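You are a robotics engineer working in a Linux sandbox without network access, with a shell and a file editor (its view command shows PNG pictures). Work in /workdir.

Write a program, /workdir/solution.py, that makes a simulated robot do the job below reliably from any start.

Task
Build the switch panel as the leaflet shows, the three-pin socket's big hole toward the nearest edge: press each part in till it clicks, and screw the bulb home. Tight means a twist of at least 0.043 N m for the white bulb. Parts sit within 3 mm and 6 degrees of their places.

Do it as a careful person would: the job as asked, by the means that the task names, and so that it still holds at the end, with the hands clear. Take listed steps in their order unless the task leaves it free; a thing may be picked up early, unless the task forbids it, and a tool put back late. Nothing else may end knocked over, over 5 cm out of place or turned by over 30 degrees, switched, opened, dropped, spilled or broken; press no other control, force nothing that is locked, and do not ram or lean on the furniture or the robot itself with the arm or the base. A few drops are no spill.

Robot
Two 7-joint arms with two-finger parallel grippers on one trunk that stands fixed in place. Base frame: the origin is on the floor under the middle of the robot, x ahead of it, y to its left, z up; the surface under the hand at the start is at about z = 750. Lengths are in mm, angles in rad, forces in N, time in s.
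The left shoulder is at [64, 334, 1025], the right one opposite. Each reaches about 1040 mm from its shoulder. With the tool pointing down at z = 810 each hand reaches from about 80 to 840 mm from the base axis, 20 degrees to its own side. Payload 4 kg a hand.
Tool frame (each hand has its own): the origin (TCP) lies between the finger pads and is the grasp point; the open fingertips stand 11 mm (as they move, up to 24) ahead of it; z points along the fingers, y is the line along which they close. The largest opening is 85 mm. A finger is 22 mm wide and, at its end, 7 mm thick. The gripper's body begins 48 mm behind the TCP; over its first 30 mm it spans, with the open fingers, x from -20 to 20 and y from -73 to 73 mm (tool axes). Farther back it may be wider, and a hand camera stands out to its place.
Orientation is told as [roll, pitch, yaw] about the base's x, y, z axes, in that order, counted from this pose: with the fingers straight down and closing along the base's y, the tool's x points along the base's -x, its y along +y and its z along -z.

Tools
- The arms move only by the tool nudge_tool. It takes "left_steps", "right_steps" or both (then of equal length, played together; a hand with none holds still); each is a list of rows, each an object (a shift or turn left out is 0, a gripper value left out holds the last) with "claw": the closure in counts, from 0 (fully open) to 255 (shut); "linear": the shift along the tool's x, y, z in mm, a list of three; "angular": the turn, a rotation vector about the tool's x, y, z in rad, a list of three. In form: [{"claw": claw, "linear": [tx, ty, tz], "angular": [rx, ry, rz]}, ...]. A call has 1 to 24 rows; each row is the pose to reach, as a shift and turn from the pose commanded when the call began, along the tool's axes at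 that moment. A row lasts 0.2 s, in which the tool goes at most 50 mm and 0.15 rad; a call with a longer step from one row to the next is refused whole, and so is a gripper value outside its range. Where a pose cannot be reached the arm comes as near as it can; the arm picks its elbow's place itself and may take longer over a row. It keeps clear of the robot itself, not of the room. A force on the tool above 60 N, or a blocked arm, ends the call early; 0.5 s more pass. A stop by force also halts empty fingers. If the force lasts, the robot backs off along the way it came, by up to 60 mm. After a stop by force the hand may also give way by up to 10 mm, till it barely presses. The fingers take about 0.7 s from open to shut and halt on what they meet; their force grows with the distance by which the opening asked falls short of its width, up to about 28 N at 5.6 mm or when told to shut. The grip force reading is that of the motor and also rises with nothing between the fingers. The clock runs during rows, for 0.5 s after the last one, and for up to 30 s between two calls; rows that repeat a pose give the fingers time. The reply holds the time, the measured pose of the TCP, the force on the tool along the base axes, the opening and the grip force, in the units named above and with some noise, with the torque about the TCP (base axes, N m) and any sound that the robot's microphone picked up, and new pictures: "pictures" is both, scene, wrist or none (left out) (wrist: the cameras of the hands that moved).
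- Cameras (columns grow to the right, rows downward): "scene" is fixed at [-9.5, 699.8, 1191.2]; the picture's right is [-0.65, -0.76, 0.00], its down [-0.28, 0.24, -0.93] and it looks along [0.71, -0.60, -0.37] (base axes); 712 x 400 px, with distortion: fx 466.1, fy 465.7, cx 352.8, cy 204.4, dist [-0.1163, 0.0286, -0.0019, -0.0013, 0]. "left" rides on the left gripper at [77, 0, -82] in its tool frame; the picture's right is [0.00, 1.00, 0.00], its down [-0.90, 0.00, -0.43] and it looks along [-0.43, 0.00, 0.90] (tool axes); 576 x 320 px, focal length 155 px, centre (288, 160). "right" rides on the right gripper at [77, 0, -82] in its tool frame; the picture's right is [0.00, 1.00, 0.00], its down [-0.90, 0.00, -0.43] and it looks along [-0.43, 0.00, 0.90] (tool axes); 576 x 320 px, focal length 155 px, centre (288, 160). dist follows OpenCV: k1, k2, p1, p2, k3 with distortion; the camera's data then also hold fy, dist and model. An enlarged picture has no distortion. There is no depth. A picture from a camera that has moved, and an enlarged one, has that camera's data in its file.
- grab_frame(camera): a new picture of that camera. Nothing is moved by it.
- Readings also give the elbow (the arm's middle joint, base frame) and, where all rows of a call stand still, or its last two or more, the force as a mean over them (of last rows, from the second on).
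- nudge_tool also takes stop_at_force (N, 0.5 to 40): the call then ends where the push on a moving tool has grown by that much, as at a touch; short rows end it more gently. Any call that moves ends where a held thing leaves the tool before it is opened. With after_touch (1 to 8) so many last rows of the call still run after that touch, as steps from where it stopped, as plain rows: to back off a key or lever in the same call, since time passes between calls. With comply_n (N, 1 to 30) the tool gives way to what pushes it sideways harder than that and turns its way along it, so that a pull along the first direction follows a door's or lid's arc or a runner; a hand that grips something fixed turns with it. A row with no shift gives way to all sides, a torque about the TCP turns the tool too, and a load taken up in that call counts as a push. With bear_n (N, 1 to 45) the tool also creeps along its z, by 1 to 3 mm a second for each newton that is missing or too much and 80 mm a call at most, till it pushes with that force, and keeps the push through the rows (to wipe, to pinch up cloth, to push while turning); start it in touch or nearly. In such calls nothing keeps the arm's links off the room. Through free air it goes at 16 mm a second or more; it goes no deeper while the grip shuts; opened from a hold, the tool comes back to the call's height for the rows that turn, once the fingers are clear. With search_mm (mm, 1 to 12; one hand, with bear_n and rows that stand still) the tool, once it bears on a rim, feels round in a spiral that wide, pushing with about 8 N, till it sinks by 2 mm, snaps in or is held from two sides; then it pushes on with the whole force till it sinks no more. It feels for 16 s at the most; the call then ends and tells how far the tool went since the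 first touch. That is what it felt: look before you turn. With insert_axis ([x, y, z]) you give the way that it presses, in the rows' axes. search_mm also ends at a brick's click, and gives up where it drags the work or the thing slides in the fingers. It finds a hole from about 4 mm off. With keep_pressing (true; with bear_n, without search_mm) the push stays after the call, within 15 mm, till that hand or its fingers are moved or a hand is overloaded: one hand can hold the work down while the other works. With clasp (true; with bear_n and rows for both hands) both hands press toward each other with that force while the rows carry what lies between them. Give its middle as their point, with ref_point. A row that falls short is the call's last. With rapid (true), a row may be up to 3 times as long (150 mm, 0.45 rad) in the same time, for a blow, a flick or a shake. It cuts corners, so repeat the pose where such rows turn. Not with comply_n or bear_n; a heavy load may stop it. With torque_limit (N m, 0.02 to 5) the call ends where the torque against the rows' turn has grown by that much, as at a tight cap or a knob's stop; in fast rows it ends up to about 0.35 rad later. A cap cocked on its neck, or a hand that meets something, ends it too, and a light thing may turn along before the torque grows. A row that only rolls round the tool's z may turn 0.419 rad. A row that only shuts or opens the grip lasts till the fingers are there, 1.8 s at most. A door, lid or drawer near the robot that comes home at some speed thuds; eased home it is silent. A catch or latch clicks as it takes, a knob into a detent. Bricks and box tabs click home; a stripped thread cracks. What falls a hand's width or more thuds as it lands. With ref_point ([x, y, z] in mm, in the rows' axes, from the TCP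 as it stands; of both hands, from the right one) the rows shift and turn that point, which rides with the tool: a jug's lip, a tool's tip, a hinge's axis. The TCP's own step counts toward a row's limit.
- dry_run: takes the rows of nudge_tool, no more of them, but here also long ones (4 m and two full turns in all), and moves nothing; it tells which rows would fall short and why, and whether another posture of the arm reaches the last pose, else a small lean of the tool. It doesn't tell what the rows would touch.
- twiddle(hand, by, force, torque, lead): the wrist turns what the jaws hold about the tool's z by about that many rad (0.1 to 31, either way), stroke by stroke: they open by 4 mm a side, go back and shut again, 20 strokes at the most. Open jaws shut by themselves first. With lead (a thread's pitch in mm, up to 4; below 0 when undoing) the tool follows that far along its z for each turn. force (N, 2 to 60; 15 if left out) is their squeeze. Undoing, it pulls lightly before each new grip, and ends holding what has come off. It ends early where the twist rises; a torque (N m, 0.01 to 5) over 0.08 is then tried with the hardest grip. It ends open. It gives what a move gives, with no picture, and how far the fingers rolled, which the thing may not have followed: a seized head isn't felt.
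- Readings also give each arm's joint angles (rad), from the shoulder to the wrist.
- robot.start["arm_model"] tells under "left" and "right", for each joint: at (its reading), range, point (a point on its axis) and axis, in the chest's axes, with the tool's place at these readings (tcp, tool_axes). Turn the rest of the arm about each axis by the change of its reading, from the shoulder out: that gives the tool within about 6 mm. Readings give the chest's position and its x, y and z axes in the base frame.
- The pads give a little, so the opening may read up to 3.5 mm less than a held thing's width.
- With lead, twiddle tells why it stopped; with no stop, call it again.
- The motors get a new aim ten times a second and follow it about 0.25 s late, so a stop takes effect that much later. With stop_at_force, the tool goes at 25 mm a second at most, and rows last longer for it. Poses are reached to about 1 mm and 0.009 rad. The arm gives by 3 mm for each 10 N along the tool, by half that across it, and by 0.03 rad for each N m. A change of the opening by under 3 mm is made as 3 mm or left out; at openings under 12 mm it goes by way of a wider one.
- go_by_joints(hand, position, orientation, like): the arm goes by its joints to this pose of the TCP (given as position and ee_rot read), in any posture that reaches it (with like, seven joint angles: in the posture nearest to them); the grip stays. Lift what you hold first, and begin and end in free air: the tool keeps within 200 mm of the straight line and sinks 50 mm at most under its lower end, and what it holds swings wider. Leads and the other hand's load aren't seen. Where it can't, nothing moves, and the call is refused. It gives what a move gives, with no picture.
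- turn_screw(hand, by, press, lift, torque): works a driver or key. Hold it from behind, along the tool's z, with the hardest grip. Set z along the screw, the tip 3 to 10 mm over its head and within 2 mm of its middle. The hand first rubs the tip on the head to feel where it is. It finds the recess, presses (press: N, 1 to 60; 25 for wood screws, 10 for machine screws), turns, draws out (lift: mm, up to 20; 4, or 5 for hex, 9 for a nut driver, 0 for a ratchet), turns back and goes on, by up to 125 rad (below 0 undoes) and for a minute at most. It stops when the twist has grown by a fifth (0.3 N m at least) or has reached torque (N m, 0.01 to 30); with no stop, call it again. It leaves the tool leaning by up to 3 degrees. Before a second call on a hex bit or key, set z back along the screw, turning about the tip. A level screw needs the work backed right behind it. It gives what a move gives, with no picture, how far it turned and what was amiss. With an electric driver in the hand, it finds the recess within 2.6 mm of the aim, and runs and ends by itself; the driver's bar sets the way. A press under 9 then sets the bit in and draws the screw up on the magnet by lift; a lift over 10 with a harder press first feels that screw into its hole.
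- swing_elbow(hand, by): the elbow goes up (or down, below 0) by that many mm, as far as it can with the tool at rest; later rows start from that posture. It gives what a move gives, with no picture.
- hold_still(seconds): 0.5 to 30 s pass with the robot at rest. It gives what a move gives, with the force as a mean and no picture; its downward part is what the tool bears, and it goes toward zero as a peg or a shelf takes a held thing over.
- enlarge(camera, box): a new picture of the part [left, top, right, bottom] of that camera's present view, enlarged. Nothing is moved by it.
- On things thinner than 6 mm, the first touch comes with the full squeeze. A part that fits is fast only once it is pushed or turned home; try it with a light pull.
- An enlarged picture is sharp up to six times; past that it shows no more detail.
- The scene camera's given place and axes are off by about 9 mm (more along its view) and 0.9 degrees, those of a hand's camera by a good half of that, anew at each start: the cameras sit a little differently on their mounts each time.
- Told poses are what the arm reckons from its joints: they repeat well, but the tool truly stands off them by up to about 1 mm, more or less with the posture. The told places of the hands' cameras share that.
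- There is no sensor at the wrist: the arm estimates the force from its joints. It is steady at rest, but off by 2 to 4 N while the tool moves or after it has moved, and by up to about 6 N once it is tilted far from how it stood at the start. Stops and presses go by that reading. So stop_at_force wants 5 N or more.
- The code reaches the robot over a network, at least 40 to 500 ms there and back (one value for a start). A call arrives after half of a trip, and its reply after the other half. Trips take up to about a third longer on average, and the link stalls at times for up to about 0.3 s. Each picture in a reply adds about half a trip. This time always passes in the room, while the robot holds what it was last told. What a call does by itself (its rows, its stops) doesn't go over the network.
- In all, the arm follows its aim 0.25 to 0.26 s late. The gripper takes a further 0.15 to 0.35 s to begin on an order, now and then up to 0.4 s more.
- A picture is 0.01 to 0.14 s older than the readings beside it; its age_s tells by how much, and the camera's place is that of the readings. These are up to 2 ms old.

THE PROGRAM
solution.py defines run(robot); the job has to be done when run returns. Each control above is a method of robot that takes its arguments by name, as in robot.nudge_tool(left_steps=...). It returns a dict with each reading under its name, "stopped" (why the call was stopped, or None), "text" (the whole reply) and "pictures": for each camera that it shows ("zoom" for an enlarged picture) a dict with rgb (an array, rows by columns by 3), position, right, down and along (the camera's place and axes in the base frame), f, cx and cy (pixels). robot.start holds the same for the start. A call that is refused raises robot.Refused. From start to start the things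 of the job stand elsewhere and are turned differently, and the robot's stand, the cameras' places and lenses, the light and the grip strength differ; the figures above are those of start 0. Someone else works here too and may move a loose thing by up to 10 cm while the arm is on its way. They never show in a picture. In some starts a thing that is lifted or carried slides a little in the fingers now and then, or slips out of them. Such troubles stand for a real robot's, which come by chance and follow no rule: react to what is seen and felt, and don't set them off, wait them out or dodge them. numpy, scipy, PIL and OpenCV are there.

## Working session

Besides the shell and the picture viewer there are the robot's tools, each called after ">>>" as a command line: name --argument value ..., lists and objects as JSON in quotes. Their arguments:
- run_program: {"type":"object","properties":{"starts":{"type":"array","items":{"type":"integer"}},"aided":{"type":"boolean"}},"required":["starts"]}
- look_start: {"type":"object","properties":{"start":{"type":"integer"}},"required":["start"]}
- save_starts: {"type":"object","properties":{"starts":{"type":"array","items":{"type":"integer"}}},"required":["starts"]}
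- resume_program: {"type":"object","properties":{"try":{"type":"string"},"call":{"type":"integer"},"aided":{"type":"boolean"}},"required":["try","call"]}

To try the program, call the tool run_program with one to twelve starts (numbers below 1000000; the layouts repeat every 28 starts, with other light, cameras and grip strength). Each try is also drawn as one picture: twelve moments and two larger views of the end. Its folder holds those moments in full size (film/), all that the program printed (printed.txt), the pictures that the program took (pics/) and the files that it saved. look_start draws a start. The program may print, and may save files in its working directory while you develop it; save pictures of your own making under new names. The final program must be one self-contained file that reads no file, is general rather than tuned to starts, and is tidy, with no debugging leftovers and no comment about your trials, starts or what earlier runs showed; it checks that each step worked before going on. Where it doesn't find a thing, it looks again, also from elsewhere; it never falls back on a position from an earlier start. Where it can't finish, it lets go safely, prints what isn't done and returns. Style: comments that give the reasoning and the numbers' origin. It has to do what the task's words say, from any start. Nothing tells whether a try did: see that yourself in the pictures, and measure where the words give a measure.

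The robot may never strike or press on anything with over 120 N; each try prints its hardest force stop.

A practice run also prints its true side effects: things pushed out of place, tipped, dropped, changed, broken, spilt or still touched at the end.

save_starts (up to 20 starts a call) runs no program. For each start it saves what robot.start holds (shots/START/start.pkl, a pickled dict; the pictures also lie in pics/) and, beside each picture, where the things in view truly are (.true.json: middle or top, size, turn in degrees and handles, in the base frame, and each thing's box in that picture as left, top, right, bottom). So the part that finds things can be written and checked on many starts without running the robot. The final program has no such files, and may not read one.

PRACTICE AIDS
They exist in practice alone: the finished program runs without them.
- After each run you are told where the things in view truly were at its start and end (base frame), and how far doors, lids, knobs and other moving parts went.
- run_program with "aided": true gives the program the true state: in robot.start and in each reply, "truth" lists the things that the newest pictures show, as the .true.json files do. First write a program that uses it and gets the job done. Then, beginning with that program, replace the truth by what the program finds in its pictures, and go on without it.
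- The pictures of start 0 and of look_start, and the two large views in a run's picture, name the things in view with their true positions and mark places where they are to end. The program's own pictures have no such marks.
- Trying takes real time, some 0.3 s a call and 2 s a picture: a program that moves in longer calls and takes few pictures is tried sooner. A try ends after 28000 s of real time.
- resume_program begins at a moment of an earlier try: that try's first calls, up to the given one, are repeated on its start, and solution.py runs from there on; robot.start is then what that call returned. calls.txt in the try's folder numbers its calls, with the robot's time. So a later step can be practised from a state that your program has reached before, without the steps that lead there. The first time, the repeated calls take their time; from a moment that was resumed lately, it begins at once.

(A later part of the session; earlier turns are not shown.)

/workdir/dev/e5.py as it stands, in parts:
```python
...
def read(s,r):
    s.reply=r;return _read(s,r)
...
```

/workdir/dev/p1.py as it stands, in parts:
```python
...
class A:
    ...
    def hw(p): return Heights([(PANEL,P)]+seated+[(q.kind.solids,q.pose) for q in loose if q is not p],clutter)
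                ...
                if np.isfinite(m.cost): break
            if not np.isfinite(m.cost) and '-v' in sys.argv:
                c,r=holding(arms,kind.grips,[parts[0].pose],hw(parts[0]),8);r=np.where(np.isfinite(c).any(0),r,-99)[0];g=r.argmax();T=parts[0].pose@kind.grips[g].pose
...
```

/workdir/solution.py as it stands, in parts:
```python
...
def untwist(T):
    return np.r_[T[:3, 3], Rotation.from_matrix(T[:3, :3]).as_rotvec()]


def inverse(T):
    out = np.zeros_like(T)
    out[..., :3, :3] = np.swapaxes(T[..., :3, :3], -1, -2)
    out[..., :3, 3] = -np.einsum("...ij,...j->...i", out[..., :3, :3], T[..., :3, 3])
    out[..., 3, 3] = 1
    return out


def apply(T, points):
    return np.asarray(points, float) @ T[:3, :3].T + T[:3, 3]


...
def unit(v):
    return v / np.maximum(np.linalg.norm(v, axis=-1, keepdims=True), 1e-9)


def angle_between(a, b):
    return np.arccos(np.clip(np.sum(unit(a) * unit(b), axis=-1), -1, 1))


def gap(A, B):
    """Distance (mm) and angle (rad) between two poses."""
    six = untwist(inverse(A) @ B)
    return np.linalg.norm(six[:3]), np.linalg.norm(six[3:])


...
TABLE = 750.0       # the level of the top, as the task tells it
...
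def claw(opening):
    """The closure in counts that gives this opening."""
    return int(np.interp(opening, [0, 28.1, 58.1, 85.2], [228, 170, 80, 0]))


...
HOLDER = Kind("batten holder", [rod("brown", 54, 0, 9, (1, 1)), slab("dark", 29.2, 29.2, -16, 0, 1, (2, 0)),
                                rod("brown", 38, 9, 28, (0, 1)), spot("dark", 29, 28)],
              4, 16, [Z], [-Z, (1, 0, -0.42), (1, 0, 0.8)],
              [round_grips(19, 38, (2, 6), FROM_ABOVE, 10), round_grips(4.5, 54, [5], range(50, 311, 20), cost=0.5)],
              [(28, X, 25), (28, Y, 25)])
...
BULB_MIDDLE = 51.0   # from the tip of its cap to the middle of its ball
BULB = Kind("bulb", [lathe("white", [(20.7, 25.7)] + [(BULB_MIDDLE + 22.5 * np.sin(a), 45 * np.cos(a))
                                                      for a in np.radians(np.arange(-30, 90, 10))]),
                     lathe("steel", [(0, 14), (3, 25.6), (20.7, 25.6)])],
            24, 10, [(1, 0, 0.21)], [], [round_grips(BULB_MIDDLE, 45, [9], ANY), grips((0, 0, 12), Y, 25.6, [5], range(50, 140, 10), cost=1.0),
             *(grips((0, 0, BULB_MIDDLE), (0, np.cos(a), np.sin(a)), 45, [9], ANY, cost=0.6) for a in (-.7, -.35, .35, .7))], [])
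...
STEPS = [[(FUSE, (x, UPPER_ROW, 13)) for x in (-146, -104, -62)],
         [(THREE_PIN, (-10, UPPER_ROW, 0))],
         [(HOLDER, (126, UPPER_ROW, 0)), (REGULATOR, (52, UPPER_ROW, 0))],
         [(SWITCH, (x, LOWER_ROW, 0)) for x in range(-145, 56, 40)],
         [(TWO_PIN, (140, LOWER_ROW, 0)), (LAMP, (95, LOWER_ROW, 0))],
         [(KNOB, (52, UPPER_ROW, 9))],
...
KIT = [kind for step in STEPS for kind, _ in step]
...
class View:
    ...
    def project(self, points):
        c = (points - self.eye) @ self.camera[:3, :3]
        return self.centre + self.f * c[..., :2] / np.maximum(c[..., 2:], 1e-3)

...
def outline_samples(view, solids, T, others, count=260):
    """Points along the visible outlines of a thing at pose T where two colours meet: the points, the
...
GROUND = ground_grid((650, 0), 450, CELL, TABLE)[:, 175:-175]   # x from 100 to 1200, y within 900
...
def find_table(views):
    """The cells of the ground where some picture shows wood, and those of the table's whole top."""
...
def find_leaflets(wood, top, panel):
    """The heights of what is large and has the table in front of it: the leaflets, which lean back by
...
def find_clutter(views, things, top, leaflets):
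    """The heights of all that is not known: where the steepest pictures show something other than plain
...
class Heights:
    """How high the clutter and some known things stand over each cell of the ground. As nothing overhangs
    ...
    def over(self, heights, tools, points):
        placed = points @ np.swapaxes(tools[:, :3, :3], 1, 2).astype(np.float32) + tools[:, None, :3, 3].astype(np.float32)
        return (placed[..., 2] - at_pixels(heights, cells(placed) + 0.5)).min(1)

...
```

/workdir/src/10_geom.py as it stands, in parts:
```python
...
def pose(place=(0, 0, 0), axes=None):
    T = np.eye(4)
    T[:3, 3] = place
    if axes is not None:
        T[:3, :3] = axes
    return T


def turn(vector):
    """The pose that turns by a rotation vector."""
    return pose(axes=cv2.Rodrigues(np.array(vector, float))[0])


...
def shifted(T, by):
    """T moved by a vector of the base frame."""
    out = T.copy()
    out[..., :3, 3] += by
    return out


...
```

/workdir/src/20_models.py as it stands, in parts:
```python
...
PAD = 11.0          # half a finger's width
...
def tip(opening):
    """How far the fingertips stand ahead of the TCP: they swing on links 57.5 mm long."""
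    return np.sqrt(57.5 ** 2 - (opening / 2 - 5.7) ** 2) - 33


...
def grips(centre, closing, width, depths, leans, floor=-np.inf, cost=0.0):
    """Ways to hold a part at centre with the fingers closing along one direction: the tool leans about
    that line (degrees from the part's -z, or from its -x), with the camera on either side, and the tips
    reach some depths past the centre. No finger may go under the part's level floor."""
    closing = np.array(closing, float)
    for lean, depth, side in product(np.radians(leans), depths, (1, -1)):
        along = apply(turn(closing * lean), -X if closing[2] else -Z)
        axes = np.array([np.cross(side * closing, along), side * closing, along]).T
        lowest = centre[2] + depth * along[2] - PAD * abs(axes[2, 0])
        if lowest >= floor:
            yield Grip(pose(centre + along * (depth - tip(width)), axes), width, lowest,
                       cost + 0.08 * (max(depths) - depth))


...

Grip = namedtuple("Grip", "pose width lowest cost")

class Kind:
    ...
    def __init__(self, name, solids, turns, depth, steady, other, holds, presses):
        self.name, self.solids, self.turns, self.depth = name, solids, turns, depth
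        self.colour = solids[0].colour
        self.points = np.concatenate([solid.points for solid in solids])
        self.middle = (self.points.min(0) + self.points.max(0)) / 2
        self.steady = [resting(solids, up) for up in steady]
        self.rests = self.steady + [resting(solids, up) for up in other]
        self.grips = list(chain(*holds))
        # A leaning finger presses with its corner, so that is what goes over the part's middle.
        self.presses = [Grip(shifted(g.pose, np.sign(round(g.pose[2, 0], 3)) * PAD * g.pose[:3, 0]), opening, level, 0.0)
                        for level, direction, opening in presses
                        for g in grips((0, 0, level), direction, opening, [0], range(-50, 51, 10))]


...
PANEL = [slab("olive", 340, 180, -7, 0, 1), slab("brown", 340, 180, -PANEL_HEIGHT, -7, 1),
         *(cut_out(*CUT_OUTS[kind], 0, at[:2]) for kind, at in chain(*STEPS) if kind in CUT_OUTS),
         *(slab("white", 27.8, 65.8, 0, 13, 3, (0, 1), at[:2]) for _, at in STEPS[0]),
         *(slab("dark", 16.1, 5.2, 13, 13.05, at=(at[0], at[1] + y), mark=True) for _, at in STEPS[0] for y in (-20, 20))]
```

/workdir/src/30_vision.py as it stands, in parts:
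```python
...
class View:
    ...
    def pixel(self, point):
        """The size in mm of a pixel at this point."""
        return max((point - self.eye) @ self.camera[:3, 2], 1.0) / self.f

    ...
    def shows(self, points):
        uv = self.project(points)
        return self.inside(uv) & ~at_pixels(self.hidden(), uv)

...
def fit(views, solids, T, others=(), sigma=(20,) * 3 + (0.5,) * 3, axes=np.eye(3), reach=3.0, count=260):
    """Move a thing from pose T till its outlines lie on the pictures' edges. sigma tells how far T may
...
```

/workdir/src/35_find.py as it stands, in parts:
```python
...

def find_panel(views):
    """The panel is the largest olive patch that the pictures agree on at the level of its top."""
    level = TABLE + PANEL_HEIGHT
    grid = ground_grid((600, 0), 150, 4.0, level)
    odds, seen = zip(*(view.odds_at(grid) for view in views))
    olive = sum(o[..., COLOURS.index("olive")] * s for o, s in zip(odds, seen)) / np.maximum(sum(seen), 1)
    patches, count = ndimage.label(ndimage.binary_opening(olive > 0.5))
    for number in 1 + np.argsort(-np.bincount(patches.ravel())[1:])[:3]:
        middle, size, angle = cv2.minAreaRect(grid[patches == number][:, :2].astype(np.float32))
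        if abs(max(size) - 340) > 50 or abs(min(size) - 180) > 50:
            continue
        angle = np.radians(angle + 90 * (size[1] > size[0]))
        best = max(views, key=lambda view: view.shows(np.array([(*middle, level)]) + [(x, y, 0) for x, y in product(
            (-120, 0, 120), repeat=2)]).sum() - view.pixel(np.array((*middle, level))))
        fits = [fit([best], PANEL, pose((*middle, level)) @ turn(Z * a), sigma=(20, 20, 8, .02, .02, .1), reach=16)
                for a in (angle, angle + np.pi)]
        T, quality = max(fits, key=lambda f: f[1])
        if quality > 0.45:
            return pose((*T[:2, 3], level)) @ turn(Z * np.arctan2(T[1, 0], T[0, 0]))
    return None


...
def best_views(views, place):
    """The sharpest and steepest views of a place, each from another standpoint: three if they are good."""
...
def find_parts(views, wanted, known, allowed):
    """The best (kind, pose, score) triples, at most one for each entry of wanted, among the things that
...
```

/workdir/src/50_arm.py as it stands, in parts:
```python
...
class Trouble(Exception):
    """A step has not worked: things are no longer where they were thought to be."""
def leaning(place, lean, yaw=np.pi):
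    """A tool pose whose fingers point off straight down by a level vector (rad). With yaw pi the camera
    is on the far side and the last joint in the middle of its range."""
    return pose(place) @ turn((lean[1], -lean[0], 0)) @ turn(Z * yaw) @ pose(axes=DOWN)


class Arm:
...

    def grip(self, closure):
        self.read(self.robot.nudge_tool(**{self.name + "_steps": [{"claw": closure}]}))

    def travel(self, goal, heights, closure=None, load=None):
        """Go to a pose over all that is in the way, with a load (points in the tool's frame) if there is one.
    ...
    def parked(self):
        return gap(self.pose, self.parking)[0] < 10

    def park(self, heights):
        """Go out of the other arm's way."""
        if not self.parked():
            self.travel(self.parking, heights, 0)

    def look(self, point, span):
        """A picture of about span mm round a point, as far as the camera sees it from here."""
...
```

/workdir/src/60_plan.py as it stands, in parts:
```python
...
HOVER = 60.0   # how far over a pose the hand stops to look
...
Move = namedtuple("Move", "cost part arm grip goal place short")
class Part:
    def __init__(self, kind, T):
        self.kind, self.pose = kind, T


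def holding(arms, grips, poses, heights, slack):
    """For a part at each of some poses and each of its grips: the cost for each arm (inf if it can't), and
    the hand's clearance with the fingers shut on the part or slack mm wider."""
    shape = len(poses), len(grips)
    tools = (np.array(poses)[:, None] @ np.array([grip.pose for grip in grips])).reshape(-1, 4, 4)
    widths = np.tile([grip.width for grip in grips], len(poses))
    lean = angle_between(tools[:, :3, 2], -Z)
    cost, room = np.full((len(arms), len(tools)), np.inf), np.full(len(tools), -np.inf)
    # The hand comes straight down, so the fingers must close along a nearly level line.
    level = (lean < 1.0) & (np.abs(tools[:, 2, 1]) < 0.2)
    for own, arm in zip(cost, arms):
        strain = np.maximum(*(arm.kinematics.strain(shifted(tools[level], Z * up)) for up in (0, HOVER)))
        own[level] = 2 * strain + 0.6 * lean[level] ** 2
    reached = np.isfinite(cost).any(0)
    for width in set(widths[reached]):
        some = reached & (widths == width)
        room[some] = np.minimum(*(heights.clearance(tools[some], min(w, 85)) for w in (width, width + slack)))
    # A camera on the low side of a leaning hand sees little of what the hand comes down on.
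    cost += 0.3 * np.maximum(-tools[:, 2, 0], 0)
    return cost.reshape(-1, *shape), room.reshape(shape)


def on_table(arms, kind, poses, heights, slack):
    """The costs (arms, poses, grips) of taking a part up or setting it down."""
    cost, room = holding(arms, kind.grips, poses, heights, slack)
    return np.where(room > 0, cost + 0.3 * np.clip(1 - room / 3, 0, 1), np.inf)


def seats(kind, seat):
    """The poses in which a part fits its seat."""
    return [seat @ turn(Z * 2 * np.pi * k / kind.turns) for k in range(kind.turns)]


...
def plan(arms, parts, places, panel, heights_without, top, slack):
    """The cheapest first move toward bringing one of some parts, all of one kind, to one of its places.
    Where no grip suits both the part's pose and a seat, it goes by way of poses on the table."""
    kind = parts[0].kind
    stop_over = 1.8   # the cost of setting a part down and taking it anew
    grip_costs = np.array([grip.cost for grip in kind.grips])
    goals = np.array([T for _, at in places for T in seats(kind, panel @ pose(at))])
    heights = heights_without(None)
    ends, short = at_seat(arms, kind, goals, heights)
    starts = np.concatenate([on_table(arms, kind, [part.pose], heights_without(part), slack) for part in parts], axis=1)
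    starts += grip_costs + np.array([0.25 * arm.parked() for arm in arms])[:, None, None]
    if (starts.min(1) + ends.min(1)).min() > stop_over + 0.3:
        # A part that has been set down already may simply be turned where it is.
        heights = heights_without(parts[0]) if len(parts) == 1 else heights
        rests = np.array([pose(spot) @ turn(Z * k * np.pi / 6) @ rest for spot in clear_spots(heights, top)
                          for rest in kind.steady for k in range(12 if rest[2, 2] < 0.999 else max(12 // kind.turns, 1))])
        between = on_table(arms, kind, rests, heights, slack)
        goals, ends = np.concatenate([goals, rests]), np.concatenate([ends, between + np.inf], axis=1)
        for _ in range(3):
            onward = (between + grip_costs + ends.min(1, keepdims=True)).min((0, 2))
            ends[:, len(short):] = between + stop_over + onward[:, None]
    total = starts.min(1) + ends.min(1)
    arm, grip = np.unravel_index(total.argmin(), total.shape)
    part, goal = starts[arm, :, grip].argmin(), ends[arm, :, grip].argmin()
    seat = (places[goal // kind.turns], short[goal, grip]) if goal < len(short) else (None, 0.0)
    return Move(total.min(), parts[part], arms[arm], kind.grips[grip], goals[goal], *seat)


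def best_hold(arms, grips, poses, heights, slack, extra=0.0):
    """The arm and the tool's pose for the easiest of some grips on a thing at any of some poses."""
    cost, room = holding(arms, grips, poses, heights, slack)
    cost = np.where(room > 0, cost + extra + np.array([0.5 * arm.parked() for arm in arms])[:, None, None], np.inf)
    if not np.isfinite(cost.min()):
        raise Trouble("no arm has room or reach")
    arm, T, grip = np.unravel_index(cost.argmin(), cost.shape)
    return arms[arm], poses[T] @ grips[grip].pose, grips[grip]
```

```bash
cd /workdir && export OMP_NUM_THREADS=1 OPENBLAS_NUM_THREADS=1 && python3 - <<'E'
s=open('src/35_find.py').read()
a=s.index('        best = max(views, key');b=s.index('        T, quality = max(fits')
s=s[:a]+'''        marks = np.array([(middle[0] + x, middle[1] + y, level) for x, y in product((-100, 0, 100), repeat=2)])
        best = sorted(views, key=lambda view: view.pixel(marks[4]) - 0.5 * view.shows(marks).sum())[:4]
        fits = [fit([view], PANEL, pose(marks[4]) @ turn(Z * a), others, (20, 20, 8, .02, .02, .1), reach=16)
                for view in best for a in (angle, angle + np.pi)]
'''+s[b:]
s=s.replace("pose(marks[4]) @ turn(Z * a), others, (20,","pose(marks[4]) @ turn(Z * a), (), (20,").replace("if quality > 0.45:","if quality > 0.4:")
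open('src/35_find.py','w').write(s)
s=open('src/60_plan.py').read()
s=s.replace("np.abs(tools[:, 2, 1]) < 0.2)","np.abs(tools[:, 2, 1]) < 0.33)")
s=s.replace("def on_table(arms, kind, poses,","def on_table(arms, grips, poses,").replace("cost, room = holding(arms, kind.grips, poses, heights, slack)\n    return np.where(room > 0, cost + 0.3","cost, room = holding(arms, grips, poses, heights, slack)\n    return np.where(room > 0, cost + 0.3")
s=s.replace("on_table(arms, kind, [part","on_table(arms, kind.grips, [part").replace("on_table(arms, kind, rests","on_table(arms, kind.grips, rests")
s=s.replace('''def best_hold(''','''def plan_rough(arms, part, heights, top):
    """For a part that no grip suits where it lies: a grip that is askew about the vertical. The part may or
    may not turn into line as the fingers shut, so it is only moved to a clear spot."""
    up = part.pose[2, :3]
    grips = [Grip(pose(grip.centre) @ turn(up * a) @ pose(-grip.centre) @ grip.pose, grip.centre,
                  round(grip.width + 22 * abs(a)), grip.cost + 4 * abs(a), True)
             for grip in part.kind.grips for a in (-0.45, -0.3, -0.15, 0.15, 0.3, 0.45)]
    goals = [pose(spot * (1, 1, 0)) @ turn(Z * k * np.pi / 4) @ shifted(part.pose, part.pose[:3, 3] * (-1, -1, 0))
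             for spot in clear_spots(heights, top) for k in range(8)]
    starts = on_table(arms, grips, [part.pose], heights, 10)[:, 0] + [grip.cost for grip in grips]
    usable = np.flatnonzero(np.isfinite(starts.min(0)))
    if not len(usable):
        raise Trouble(f"no hand can get at the {part.kind.name}")
    total = starts[:, None, usable] + on_table(arms, [grips[k] for k in usable], goals, heights, 10)
    arm, goal, grip = np.unravel_index(total.argmin(), total.shape)
    return Move(total.min(), part, arms[arm], grips[usable[grip]], goals[goal], None, 0.0)


def best_hold(''')
open('src/60_plan.py','w').write(s)
s=open('src/20_models.py').read()
s=s.replace('''            yield Grip(pose(centre + along * (depth - tip(width)), axes), width, lowest,
                       cost + 0.08 * (max(depths) - depth))''','''            yield Grip(pose(centre + along * (depth - tip(width)), axes), np.array(centre, float), width,
                       cost + 0.08 * (max(depths) - depth))''')
s=s.replace('''        lowest = centre[2] + depth * along[2] - PAD * abs(axes[2, 0])
        if lowest >= floor:''','''        if centre[2] + depth * along[2] - PAD * abs(axes[2, 0]) >= floor:''')
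s=s.replace('Grip = namedtuple("Grip", "pose width lowest cost")','Grip = namedtuple("Grip", "pose centre width cost askew", defaults=[False])')
s=s.replace("[Grip(shifted(g.pose, np.sign(round(g.pose[2, 0], 3)) * PAD * g.pose[:3, 0]), opening, level, 0.0)","[g._replace(pose=shifted(g.pose, np.sign(round(g.pose[2, 0], 3)) * PAD * g.pose[:3, 0]))")
open('src/20_models.py','w').write(s)
s=open('dev/p1.py').read()
s=s.replace("            if not np.isfinite(m.cost) and '-v'","""            if not np.isfinite(m.cost):
                try: m=plan_rough(arms,parts[0],hw(parts[0]),top);out.append('*rough %s %.1f'%(kind.name,m.cost))
                except Trouble: pass
            if not np.isfinite(m.cost) and '-v'""")
open('dev/p1.py','w').write(s)
E
rm view/f_*; python3 dev/d1.py runs/013_start18; (python3 dev/p1.py -v 4 12 17 18 > /tmp/o1 2>&1 & python3 dev/p1.py -v 20 21 23 25 > /tmp/o2 2>&1; wait); cat /tmp/o1 /tmp/o2
```

```text
18 [-16.63  -0.33  15.  ] time 5 1 27 2 MISS ['fuse', 'white switch', 'white switch'] blue knob 0.82 OFF 17 | red indicator 0.79 OFF 17 | white switch 0.76 OFF 9 | three-pin socket 0.73 OFF 17 | two-pin socket 0.73 OFF 17 | batten holder 0.61 OFF 16 | fuse 0.60 OFF 8 | white switch 0.57 OFF 8 | white switch 0.53 OFF 9 | fan regulator 0.37 OFF 17 | fuse 0.35 OFF 9 | green plug 0.30 | white switch 0.30 OFF 250
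4 4s *rough three-pin socket 1.8 24
12 5s *rough red indicator 2.8 27
17 6s *rough fuse 1.3 29
18 5s NONE fuse *rough white switch 3.5 NONE white switch NONE white switch 27
20 5s *rough three-pin socket 1.3 28
21 5s *rough green plug 2.0 27
    23 green plug src reach 20 ok 0 best room -51.70941162109375 18 seat ok 332 0.0
23 5s **FAIL green plug[ 848. -199.] 24
25 6s *rough green plug 1.1 29
```

```bash
cd /workdir && export OMP_NUM_THREADS=1 OPENBLAS_NUM_THREADS=1 && cat > src/70_job.py <<'E'


# ----------------------------------------------------------------------------------------------
# The job
# ----------------------------------------------------------------------------------------------

SHUT = 255
# Each hand looks the table over from four standpoints on its side: x, y, the lean that the reach asks for,
# and the x of the middles of two close pictures. The first is where it parks.
STATIONS = [(360, 480, 0.17, (370, 560)), (685, 400, 0.42, (720, 880)), (685, 60, 0.42, (720, 880)), (370, 60, 0.17, (370, 560))]


class Job:
    def __init__(self, robot):
        self.robot = robot
        self.arms = [Arm(robot, "left"), Arm(robot, "right")]
        self.todo = list(chain(*STEPS))
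        self.panel, self.top, self.clutter = None, None, TABLE + 60
        self.seated, self.loose = [], []   # (kind, pose in the panel's frame), and Parts

    def fixed(self):
        if self.panel is None:
            return []
        return [(PANEL, self.panel)] + [(kind.solids, self.panel @ T) for kind, T in self.seated]

    def things(self, without=None):
        return self.fixed() + [(part.kind.solids, part.pose) for part in self.loose if part is not without]

    def heights(self, without=None):
        return Heights(self.things(without), self.clutter)

    def go(self, arm, goal, closure=None, without=None, load=None):
        """Move an arm while the other is out of the way."""
        heights = self.heights(without)
        for other in self.arms:
            if other is not arm:
                other.park(heights)
        arm.travel(goal, heights, closure, load)

    # ---- Looking -----------------------------------------------------------------------------

    def survey(self):
        """Find the panel, the loose parts and the clutter."""
        wide, close = [], []
        for arm in sorted(self.arms, key=Arm.parked):
            for x, y, lean, middles in STATIONS[::-1]:
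                self.go(arm, leaning((x, y * arm.side, 1070), (lean, 0)), 0)
                wide.append((arm, arm.look((x, y * arm.side, TABLE), 1000)))
                close += [(arm, arm.look((middle, min(y, 370) * arm.side, TABLE), 330)) for middle in middles]
        views = [view for _, view in wide + close]
        first = self.panel is None
        panel = find_panel(views, self.seated)
        if panel is None:
            raise Trouble("the panel isn't to be seen")
        self.panel = panel
        if first:
            self.calibrate(wide + close)
        else:
            self.panel, _ = fit(best_views(views, panel[:3, 3]), PANEL, panel, self.fixed()[1:], (5, 5, 0.01, 1e-4, 1e-4, 0.03))
        wood, self.top = find_table(views)
        leaflets = find_leaflets(wood, self.top, self.panel)
        allowed = self.top & (leaflets == 0) & (np.abs(GROUND[..., 1]) < 640)
        found = find_parts([view for _, view in close], [kind for kind, _ in self.todo], self.fixed(), allowed)
        self.loose = [Part(kind, T) for kind, T, _ in found]
        self.clutter = find_clutter(views, self.things(), self.top, leaflets)

    def calibrate(self, views):
        """Close views of the panel with the hand turned far to either side tell a camera's shift on its
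        mount from the panel's place."""
        middle, views = self.panel[:3, 3], list(views)
        for arm in self.arms:
            for yaw in (np.pi - 1.2, np.pi + 1.2):
                tool = leaning((0, 0, 0), 0.3 * unit((middle - arm.kinematics.shoulder)[:2]), yaw)
                self.go(arm, shifted(tool, middle - apply(tool @ arm.lens, 230 * Z)))
                views.append((arm, arm.look(middle, 320)))
        self.panel, mounts = calibrate([[view for owner, view in views if owner is arm] for arm in self.arms], self.panel)
        for arm, mount in zip(self.arms, mounts):
            arm.mount = mount

    def see_part(self, arm, part, loose=1.0):
        """Correct a part's pose from a close look. loose scales how far off it may be."""
        view = arm.look(apply(part.pose, part.kind.middle), 110)
        spin = 0.01 if part.kind is HOLDER else 0.12 * loose
        T, quality = fit([view], part.kind.solids, part.pose, self.things(part),
                         (4 * loose, 4 * loose, 0.7, 0.02, 0.02, spin), reach=4 * loose)
        if quality < 0.4:
            raise Trouble(f"the {part.kind.name} isn't where it was seen")
        part.pose = T

    def see_square(self, part):
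        """The holder's square body stands under its round flange, so its turn shows only in a low view:
        from 60 degrees off the vertical, 9 of its 16 mm are in sight."""
        middle, heights = part.pose[:3, 3] * (1, 1, 0) + (TABLE + 6) * Z, self.heights(part)
        tool = leaning((0, 0, 0), (0.6, 0), 0)
        tool = shifted(tool, -apply(tool @ self.arms[0].lens, 215 * Z))
        poses = [pose(middle) @ turn(Z * k * np.pi / 12) for k in range(24)]
        sight = np.linspace(0.15, 1, 40)[:, None] * apply(tool @ self.arms[0].lens, 0 * Z)
        hidden = heights.over(heights.wide, np.array(poses), sight) < 0
        arm, tool, _ = best_hold(self.arms, [Grip(tool, None, 85, 0)], poses, self.heights(), 0, 5 * hidden[:, None])
        self.go(arm, tool, 0)
        self.see_part(arm, part)
        view = arm.look(part.pose[:3, 3], 65)
        fits = [fit([view], HOLDER.solids[1:2], part.pose @ turn(Z * k * np.pi / 12), [(HOLDER.solids[:1], part.pose)],
                    (0.4, 0.4, 0.4, 0.005, 0.005, 0.2), reach=2) for k in range(6)]
        T, _ = max(fits, key=lambda f: f[1])
        part.pose = pose(part.pose[:3, 3], T[:3, :3])
        part.squared = True

    def see_held(self, arm, kind, held):
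        """The pose of a part in the tool's frame. It may slide along the pads and turn between them."""
        view = arm.look(apply(arm.pose @ held, kind.middle), 95)
        T, quality = fit([view], kind.solids, arm.pose @ held, self.fixed(), (2.5, 1, 2.5, 0.02, 0.1, 0.02), arm.pose[:3, :3], 4)
        if quality < 0.3:
            raise Trouble(f"the {kind.name} doesn't sit in the fingers as it should")
        return inverse(arm.pose) @ T

    def see_panel(self, arm, near, others):
        """The panel's pose as this camera sees it from here. What error the camera has is then the same for
        the panel and for the part in the hand."""
        view = arm.look(near, 190)
        T, quality = fit([view], PANEL, self.panel, self.fixed()[1:] + others, (3, 3, 1.5, 0.006, 0.006, 0.015), reach=4, count=500)
        if quality < 0.4:
            raise Trouble("the panel isn't where it was seen")
        return T

    # ---- Handling ----------------------------------------------------------------------------

    def check_held(self, arm, kind, grip):
        if not -(12 if grip.askew else 4.5) < arm.opening - grip.width < (8 if grip.askew else 3):
            raise Trouble(f"the {kind.name} isn't in the fingers")

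    def take(self, move, slack):
        """Take a part up. Gives its pose in the tool's frame."""
        arm, part, grip = move.arm, move.part, move.grip
        self.go(arm, shifted(part.pose @ grip.pose, HOVER * Z), claw(grip.width + slack))
        self.see_part(arm, part, part.loose)
        tool = part.pose @ grip.pose
        arm.line(shifted(tool, 28 * Z), 20)
        if arm.line(tool, 5, stop_at_force=9) and arm.pose[2, 3] > tool[2, 3] + 2.5:
            raise Trouble(f"the fingers met something over the {part.kind.name}")
        # The glass gets some 18 N, the rest the whole grip.
        arm.grip(claw(grip.width - 4) if part.kind is BULB else SHUT)
        self.check_held(arm, part.kind, grip)
        held = inverse(arm.pose) @ part.pose
        held[1, 3] -= apply(held, grip.centre)[1]   # the fingers bring it to their middle
        arm.line(shifted(arm.pose, 30 * Z), 12)
        self.check_held(arm, part.kind, grip)
        return held

    def let_go(self, arm, slack, rise=HOVER):
        arm.grip(claw(arm.opening + slack))
        arm.line(shifted(arm.pose, rise * Z), 15)

    def set_down(self, move, held, goal, slack):
        arm, part = move.arm, move.part
        self.go(arm, shifted(goal @ inverse(held), 35 * Z), without=part, load=apply(held, part.kind.points))
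        self.check_held(arm, part.kind, move.grip)
        if not move.grip.askew:
            held = self.see_held(arm, part.kind, held)
        tool = goal @ inverse(held)
        arm.line(shifted(tool, 8 * Z), 14)
        arm.line(shifted(tool, -2 * Z), 3, stop_at_force=6)
        part.pose, part.loose = shifted(goal, (arm.pose - tool)[:3, 3] * (1, 1, 0)), 3.0 if move.grip.askew else 1.3
        self.let_go(arm, slack)

    def insert(self, move, held):
        """Bring a part over its seat and into it, as far as the hand has room. Gives the seat's pose."""
        arm, kind = move.arm, move.part.kind
        seat = inverse(self.panel) @ move.goal
        self.go(arm, shifted(move.goal @ inverse(held), (kind.depth + 35) * Z), without=move.part, load=apply(held, kind.points))
        for attempt in range(3):
            self.check_held(arm, kind, move.grip)
            held = self.see_held(arm, kind, held)
            goal = self.see_panel(arm, (self.panel @ seat)[:3, 3], [(kind.solids, arm.pose @ held)]) @ seat
            tool, up = goal @ inverse(held), goal[:3, 2]
            arm.line(shifted(tool, (kind.depth + 5) * up), 12)
            arm.settle(shifted(tool, (kind.depth + 3) * up))
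            # A part that stands on the rim is pushed no harder than the arm's give makes of these few mm.
            arm.line(shifted(tool, (max(kind.depth - 8, move.short - 1)) * up), 3, stop_at_force=14)
            if (arm.pose - tool)[:3, 3] @ up < kind.depth - 2.5:
                break
            arm.line(shifted(tool, (kind.depth + 35) * up), 15)
        else:
            raise Trouble(f"the {kind.name} doesn't go into its place")
        if kind.presses and not move.short:
            arm.line(shifted(arm.pose, -(kind.depth + 12) * up), 4, stop_at_force=24)
        else:
            arm.line(shifted(arm.pose, (move.short - 2 - (arm.pose - tool)[:3, 3] @ up) * up), 3, stop_at_force=7)
        self.let_go(arm, 10)
        return seat

    def press(self, kind, seat):
        """Push a part home with the fingertips."""
        arm, tool, grip = best_hold(self.arms, kind.presses, seats(kind, self.panel @ seat), Heights(self.things()[:-1] if False else self.things(), self.clutter), 0)
        self.seated.append((kind, shifted(seat, kind.depth * Z)))
        try:
            self.go(arm, shifted(tool, 45 * Z), claw(grip.width))
        finally:
            self.seated.pop()
        panel = self.see_panel(arm, (self.panel @ seat)[:3, 3], [(kind.solids, self.panel @ seat)])
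        tool = panel @ inverse(self.panel) @ tool
        arm.line(shifted(tool, (kind.depth + 2) * Z), 15)
        arm.line(shifted(tool, -22 * Z), 5, stop_at_force=30)
        arm.line(shifted(tool, 50 * Z), 15)
        return arm

    def is_home(self, arm, kind, seat):
        """Whether a part is seen within 2 mm of its seat."""
        goal = self.see_panel(arm, (self.panel @ seat)[:3, 3], [(kind.solids, self.panel @ seat)]) @ seat
        view = arm.look(apply(goal, kind.middle), 100)
        T, quality = fit([view], kind.solids, goal, self.fixed(), (0.5, 0.5, 4, 0.03, 0.03, 0.01), reach=4)
        return quality > 0.4 and gap(T, goal)[0] < 2.0

    def screw(self, seat):
        """Turn the bulb in by its ball till it is tight."""
        upright = [grip for grip in BULB.grips if not grip.cost and grip.pose[2, 2] < -0.8]
        arm, tool, grip = best_hold(self.arms, upright, [self.panel @ seat], self.heights(), 14,
                                    [[3 * (1 + grip.pose[2, 2]) for grip in upright]])
        bulb = Part(BULB, self.panel @ seat)
        self.loose.append(bulb)
        self.go(arm, shifted(tool, HOVER * Z), claw(grip.width + 20))
        view = arm.look(apply(bulb.pose, BULB_MIDDLE * Z), 100)
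        T, quality = fit([view], BULB.solids, bulb.pose, self.fixed(), (0.7, 0.7, 3, 0.15, 0.15, 0.01), reach=6)
        tool = shifted(tool, apply(T, BULB_MIDDLE * Z) - apply(bulb.pose, BULB_MIDDLE * Z))
        arm.line(shifted(tool, 25 * Z), 15)
        arm.line(tool, 5, stop_at_force=8)
        for _ in range(4):
            arm.read(self.robot.twiddle(hand=arm.name, by=25, force=15, torque=0.065, lead=3.6))
            if "tight" in arm.text or "rose" in arm.text or "torque" in arm.text.split("\n")[0]:
                break
        self.let_go(arm, 20)
        self.loose.remove(bulb)

    # ---- The steps ---------------------------------------------------------------------------

    def next_move(self):
        kind = self.todo[0][0]
        parts = [part for part in self.loose if part.kind is kind]
        if not parts:
            raise Trouble(f"no {kind.name} is to be seen")
        if kind is HOLDER and parts[0].pose[2, 2] > 0.95 and not parts[0].squared:
            self.see_square(parts[0])
        places = [place for place in self.todo if place[0] is kind]
        for slack in (16, 8):
            move = plan(self.arms, parts, places, self.panel, self.heights, self.top, slack)
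            if np.isfinite(move.cost):
                return move, slack
        return plan_rough(self.arms, parts[0], self.heights(parts[0]), self.top), 10

    def advance(self):
        """Make one move, and finish the part's step if that brings it to its place."""
        move, slack = self.next_move()
        arm, kind, source = move.arm, move.part.kind, move.part.pose
        held = self.take(move, slack)
        if move.place is None:
            return self.set_down(move, held, move.goal, slack)
        clicks = arm.heard.clicks
        seat = self.insert(move, held)
        self.loose.remove(move.part)
        if kind is BULB:
            self.screw(seat)
        else:
            for attempt in range(4):
                if (arm.heard.clicks > clicks or attempt) and self.is_home(arm, kind, seat):
                    break
                arm = self.press(kind, seat)
            else:
                raise Trouble(f"the {kind.name} isn't home")
        self.seated.append((kind, seat))
        self.todo.remove(move.place)
E
python3 - <<'E'
s=open('/workdir/src/70_job.py').read()
s=s.replace("Heights(self.things()[:-1] if False else self.things(), self.clutter)","self.heights()")
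s=s.replace("clicks = arm.heard.clicks","clicks = self.clicks()").replace("arm.heard.clicks > clicks","self.clicks() > clicks")
s=s.replace('''    def go(self, arm''','''    def clicks(self):
        return sum(arm.clicks for arm in self.arms)

    def go(self, arm''')
open('/workdir/src/70_job.py','w').write(s)
s=open('/workdir/src/60_plan.py').read()
s=s.replace("        self.kind, self.pose = kind, T\n","        self.kind, self.pose = kind, T\n        self.loose, self.squared = 1.0, False\n")
open('/workdir/src/60_plan.py','w').write(s)
s=open('/workdir/src/50_arm.py').read()
s=s.replace('''    def grip(self''','''    def settle(self, goal):
        """Go to a nearby pose, and once more if the first move ends over 0.5 mm off to the side."""
        self.line(goal, 3)
        if np.hypot(*(self.pose - goal)[:2, 3]) > 0.5:
            self.line(goal, 3)

    def grip(self''')
open('/workdir/src/50_arm.py','w').write(s)
s=open('/workdir/src/35_find.py').read()
s=s.replace("def find_panel(views):","def find_panel(views, seated=()):").replace('''        fits = [fit([view], PANEL, pose(marks[4]) @ turn(Z * a), (), (20, 20, 8, .02, .02, .1), reach=16)
                for view in best for a in (angle, angle + np.pi)]''','''        fits = [fit([view], PANEL, T, [(kind.solids, T @ seat) for kind, seat in seated], (20, 20, 8, .02, .02, .1), reach=16)
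                for view in best for T in (pose(marks[4]) @ turn(Z * a) for a in (angle, angle + np.pi))]''')
open('/workdir/src/35_find.py','w').write(s)
E
cat > dev/dbg.py <<'E'


# ======== DEV ONLY ========
import pickle,time,traceback,os,base64,zlib
np.set_printoptions(precision=1,suppress=True,linewidth=200)
class D: calls=0;n=0;t=0;job=None;on=True;reply=None;views=[]
class Rob:
    def __init__(s,r): s.r=r;s.start=r.start;s.Refused=r.Refused
    def __getattr__(s,name):
        f=getattr(s.r,name)
        def g(**k):
            r=f(**k);D.calls+=1
            if 'time' in r: D.t=r['time'];D.reply=r
            odd=[l for l in r['text'].split('\n') if not l.startswith(('left_','right_','time','chest','picture','truth')) and l.strip()]
            if name!='enlarge' and odd: print('      #%d %s'%(D.calls,name),' / '.join(odd)[:330])
            return r
        return g
def _ov(view,solids,T,others,T0):
    im=np.clip(view.rgb,0,255).astype('u1')[...,::-1].copy()
    s=outline_samples(view,solids,T,list(others),300)
    if s is not None:
        for u in view.project(s[0]): cv2.circle(im,(int(u[0]*16-8),int(u[1]*16-8)),9,(255,0,255),-1,cv2.LINE_AA,4)
    return im
_fit=fit
def fit(views,solids,T,others=(),*a,**k):
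    T1,q=_fit(views,solids,T,others,*a,**k)
    import sys
    who=sys._getframe(1).f_code.co_name
    if who=='<listcomp>': who=sys._getframe(2).f_code.co_name
    if who not in('explain','find_panel'):
        D.n+=1;d=np.r_[T1[:3,3]-T[:3,3],Rotation.from_matrix(T1[:3,:3]@T[:3,:3].T).as_rotvec()*57.3]
        print('    fit%d %s q %.2f'%(D.n,who,q),T1[:3,3],d)
        cv2.imwrite('f%03d.jpg'%D.n,_ov(views[0],solids,T1,others,T))
    return T1,q
_line=Arm.line
def line(s,goal,step,closure=None,**o):
    r=_line(s,goal,step,closure,**o)
    if o or step<=3: print('    line #%d %s'%(D.calls,o or ''),'z %.1f err'%s.pose[2,3],(s.pose-goal)[:3,3],'%.1f deg'%(57.3*gap(s.pose,goal)[1]),'F',np.array(D.reply[s.name+'_force']),'w',s.opening)
    return r
Arm.line=line
def _ln(T): return '%d%s'%(np.degrees(angle_between(T[:3,2],-Z)),'v' if T[2,0]<-.05 else '')
_take=Job.take
def take(s,m,slack):
    print('  t=%.0f #%d'%(D.t,D.calls),m.part.kind.name,m.arm.name,m.part.pose[:3,3],_ln(m.part.pose@m.grip.pose),'>',_ln(m.goal@m.grip.pose),m.place[1] if m.place else m.goal[:3,3],'w',m.grip.width,'short %.1f cost %.1f'%(m.short,m.cost),'askew'*m.grip.askew,'slack',slack)
    return _take(s,m,slack)
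Job.take=take
KINDS={k.name:k for k in KIT}
def save_state(j):
    st=dict(model=MODEL,panel=j.panel,top=np.packbits(j.top),clutter=(j.clutter-TABLE).round().astype('i2'),todo=[(k.name,a) for k,a in j.todo],seated=[(k.name,T) for k,T in j.seated],
      loose=[(p.kind.name,p.pose,p.loose,p.squared) for p in j.loose],arms=[(a.lens,a.f,a.size,a.mount,a.gains) for a in j.arms],calls=D.calls)
    open('state%03d.pkl'%D.calls,'wb').write(zlib.compress(pickle.dumps(st)))
def make_job(robot):
    global MODEL
    if 'STATE' not in globals():
        MODEL=robot.start['arm_model'];return Job(Rob(robot)),False
    st=pickle.loads(zlib.decompress(base64.b64decode(STATE)));MODEL=st['model'];r=Rob(robot);r.start=dict(robot.start)
    r.start['arm_model']=MODEL;r.start['pictures']={h:dict(position=[0,0,0],right=X,down=Y,along=Z,f=1,rgb=np.zeros((3,3,3))) for h in('left','right')};r.start['text']=''
    j=Job(r);j.panel=st['panel'];j.top=np.unpackbits(st['top'])[:GROUND[...,0].size].reshape(GROUND.shape[:2])>0;j.clutter=(st['clutter']+TABLE).astype('f4')
    j.todo=[(KINDS[k],a) for k,a in st['todo']];j.seated=[(KINDS[k],T) for k,T in st['seated']]
    for k,T,l,q in st['loose']: p=Part(KINDS[k],T);p.loose=l;p.squared=q;j.loose.append(p)
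    for a,v in zip(j.arms,st['arms']): a.lens,a.f,a.size,a.mount,a.gains=v
    D.calls=st['calls'];return j,True
E
cat > dev/r1.py <<'E'
def run(robot):
    j,resumed=make_job(robot);t0=time.time()
    if not resumed:
        a=j.arms[0];j.go(a,leaning((560,0,1050),(0.6,0)));a.look((900,0,930),330);a.look((930,0,970),200)
        j.survey();print('mounts',[untwist(a.mount)*[1,1,1,57,57,57] for a in j.arms],len(j.loose))
    bad=0
    while j.todo and bad<8:
        try: j.advance();save_state(j)
        except Trouble as e:
            print('TROUBLE #%d'%D.calls,e);bad+=1
            for a in j.arms:
                if not a.parked(): a.grip(claw(a.opening+12));a.line(shifted(a.pose,60*Z),15)
            k=j.todo.pop(0)[0]
    print('left',len(j.todo),'real',time.time()-t0)
E
cat > dev/mk.sh <<'E'
cd /workdir; cat src/*.py "$@" > solution.py; python3 -c "import ast;ast.parse(open('solution.py').read())"
E
sh dev/mk.sh dev/dbg.py dev/r1.py
```

```text
(no output)
```

>>> run_program --starts '[13]' --aided true

```text
start 13: the program ran to its end; ended at 760 s after 438 calls; force stops 0; side effects: none; picture: runs/014_start13/film.png
truly, at the start (base frame, mm): switch panel box middle [605.0, -23.0, 777.0], turned -92.0 degrees; white switch middle [378.0, 113.0, 762.0], turned 64.0 degrees; white switch middle [683.0, 379.0, 762.0], turned 50.0 degrees; white switch middle [428.0, -3.0, 762.0], turned -137.0 degrees; white switch middle [864.0, 292.0, 762.0], turned 178.0 degrees; white switch middle [415.0, 193.0, 762.0], turned 180.0 degrees; white switch middle [575.0, 338.0, 762.0], turned 163.0 degrees; porcelain fuse middle [434.0, 324.0, 762.0], turned -140.0 degrees; porcelain fuse middle [600.0, 231.0, 762.0], turned -95.0 degrees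; porcelain fuse middle [792.0, 418.0, 762.0], turned -103.0 degrees; red indicator middle [578.0, -299.0, 762.0], turned 42.0 degrees; two-pin socket middle [434.0, -305.0, 762.0], turned -127.0 degrees; three-pin socket middle [550.0, -390.0, 762.0], turned -98.0 degrees; fan regulator middle [800.0, -354.0, 767.0], turned 100.0 degrees; batten holder middle [392.0, -377.0, 772.0], turned -177.0 degrees; blue knob middle [742.0, -117.0, 758.0], turned 44.0 degrees
truly, at the end (base frame, mm): switch panel box middle [605.0, -23.0, 777.0], turned -92.0 degrees; white switch middle [559.0, -36.0, 791.0], turned 88.0 degrees; white switch middle [562.0, 44.0, 791.0], turned 88.0 degrees; white switch middle [565.0, 124.0, 791.0], turned -93.0 degrees; white switch middle [560.0, 4.0, 791.0], turned -92.0 degrees; white switch middle [557.0, -76.0, 791.0], turned 88.0 degrees; white switch middle [564.0, 84.0, 791.0], turned -92.0 degrees; porcelain fuse middle [495.0, 389.0, 762.0], turned -163.0 degrees; porcelain fuse middle [653.0, 121.0, 811.0], turned 88.0 degrees; porcelain fuse middle [650.0, 35.0, 815.0], turned 88.0 degrees; red indicator middle [556.0, -116.0, 790.0], turned -92.0 degrees; two-pin socket middle [553.0, -161.0, 788.0], turned -92.0 degrees; three-pin socket middle [647.0, -15.0, 788.0], turned -92.0 degrees; fan regulator middle [645.0, -77.0, 794.0], turned 88.0 degrees; batten holder middle [392.0, -377.0, 772.0], turned -177.0 degrees; blue knob middle [645.0, -77.0, 809.0], turned 117.0 degrees
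 mm and 0.07 rad) / right joints allow a turn about the tool's z of: [0.0, -6.109]
      #417 nudge_tool right joints allow a turn about the tool's z of: [2.618, -3.491]
      #418 nudge_tool right joints allow a turn about the tool's z of: [5.236, -0.698]
      #419 nudge_tool right joints allow a turn about the tool's z of: [5.236, -0.698]
    fit91 see_held q 0.92 [ 642.  -152.3  854.3] [ 0.1  0.1 -0.8 -0.9 -0.1 -0. ]
    fit92 see_panel q 0.68 [604.3 -23.6 791.7] [-0.9  0.7 -0.3  0.  -0.   0.1]
      #422 nudge_tool right joints allow a turn about the tool's z of: [5.411, -0.698]
      #423 nudge_tool right joints allow a turn about the tool's z of: [5.411, -0.698]
    line #423  z 883.3 err [0.4 0.6 0.3] 0.5 deg F [-1.4  0.6  1.1] w 44.0
      #424 nudge_tool right joints allow a turn about the tool's z of: [5.411, -0.698]
    line #424  z 882.4 err [-0.5 -0.1 -0.6] 0.3 deg F [-0.2  0.   2. ] w 44.0
      #425 nudge_tool right joints allow a turn about the tool's z of: [5.411, -0.698]
    line #425 {'stop_at_force': 14} z 871.6 err [-0.1  0.2 -0.4] 0.4 deg F [-1.1  0.3  2.3] w 44.0
      #426 nudge_tool right joints allow a turn about the tool's z of: [5.411, -0.698]
    line #426 {'stop_at_force': 7} z 868.5 err [ 0.1 -0.2  0.5] 0.0 deg F [-0.6  0.6  1.6] w 44.0
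      #427 nudge_tool right joints allow a turn about the tool's z of: [5.411, -0.698]
      #428 nudge_tool right joints allow a turn about the tool's z of: [5.236, -0.698]
      #429 nudge_tool right joints allow a turn about the tool's z of: [5.061, -1.222]
    fit93 screw q 0.02 [ 642.  -151.9  810. ] [-0.   0.  -0.  -1.9 -1.2 -0. ]
      #431 nudge_tool right joints allow a turn about the tool's z of: [5.061, -1.047]
      #432 nudge_tool right joints allow a turn about the tool's z of: [5.061, -1.047]
    line #432 {'stop_at_force': 8} z 873.8 err [ 0.4  0.4 -0.1] 0.1 deg F [-0.3 -1.5  1.8] w 65.5
      #433 twiddle fingers rolled: 0.0 / strokes: 0 / stopped: the jaws are shut, and hold nothing
      #434 twiddle fingers rolled: 0.0 / strokes: 0 / stopped: the jaws are shut, and hold nothing
      #435 twiddle fingers rolled: 0.0 / strokes: 0 / stopped: the jaws are shut, and hold nothing
      #436 twiddle fingers rolled: 0.0 / strokes: 0 / stopped: the jaws are shut, and hold nothing
      #437 nudge_tool right joints allow a turn about the tool's z of: [5.061, -1.047]
      #438 nudge_tool right joints allow a turn about the tool's z of: [5.061, -1.222]
left 0 real 973.2757632732391
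```

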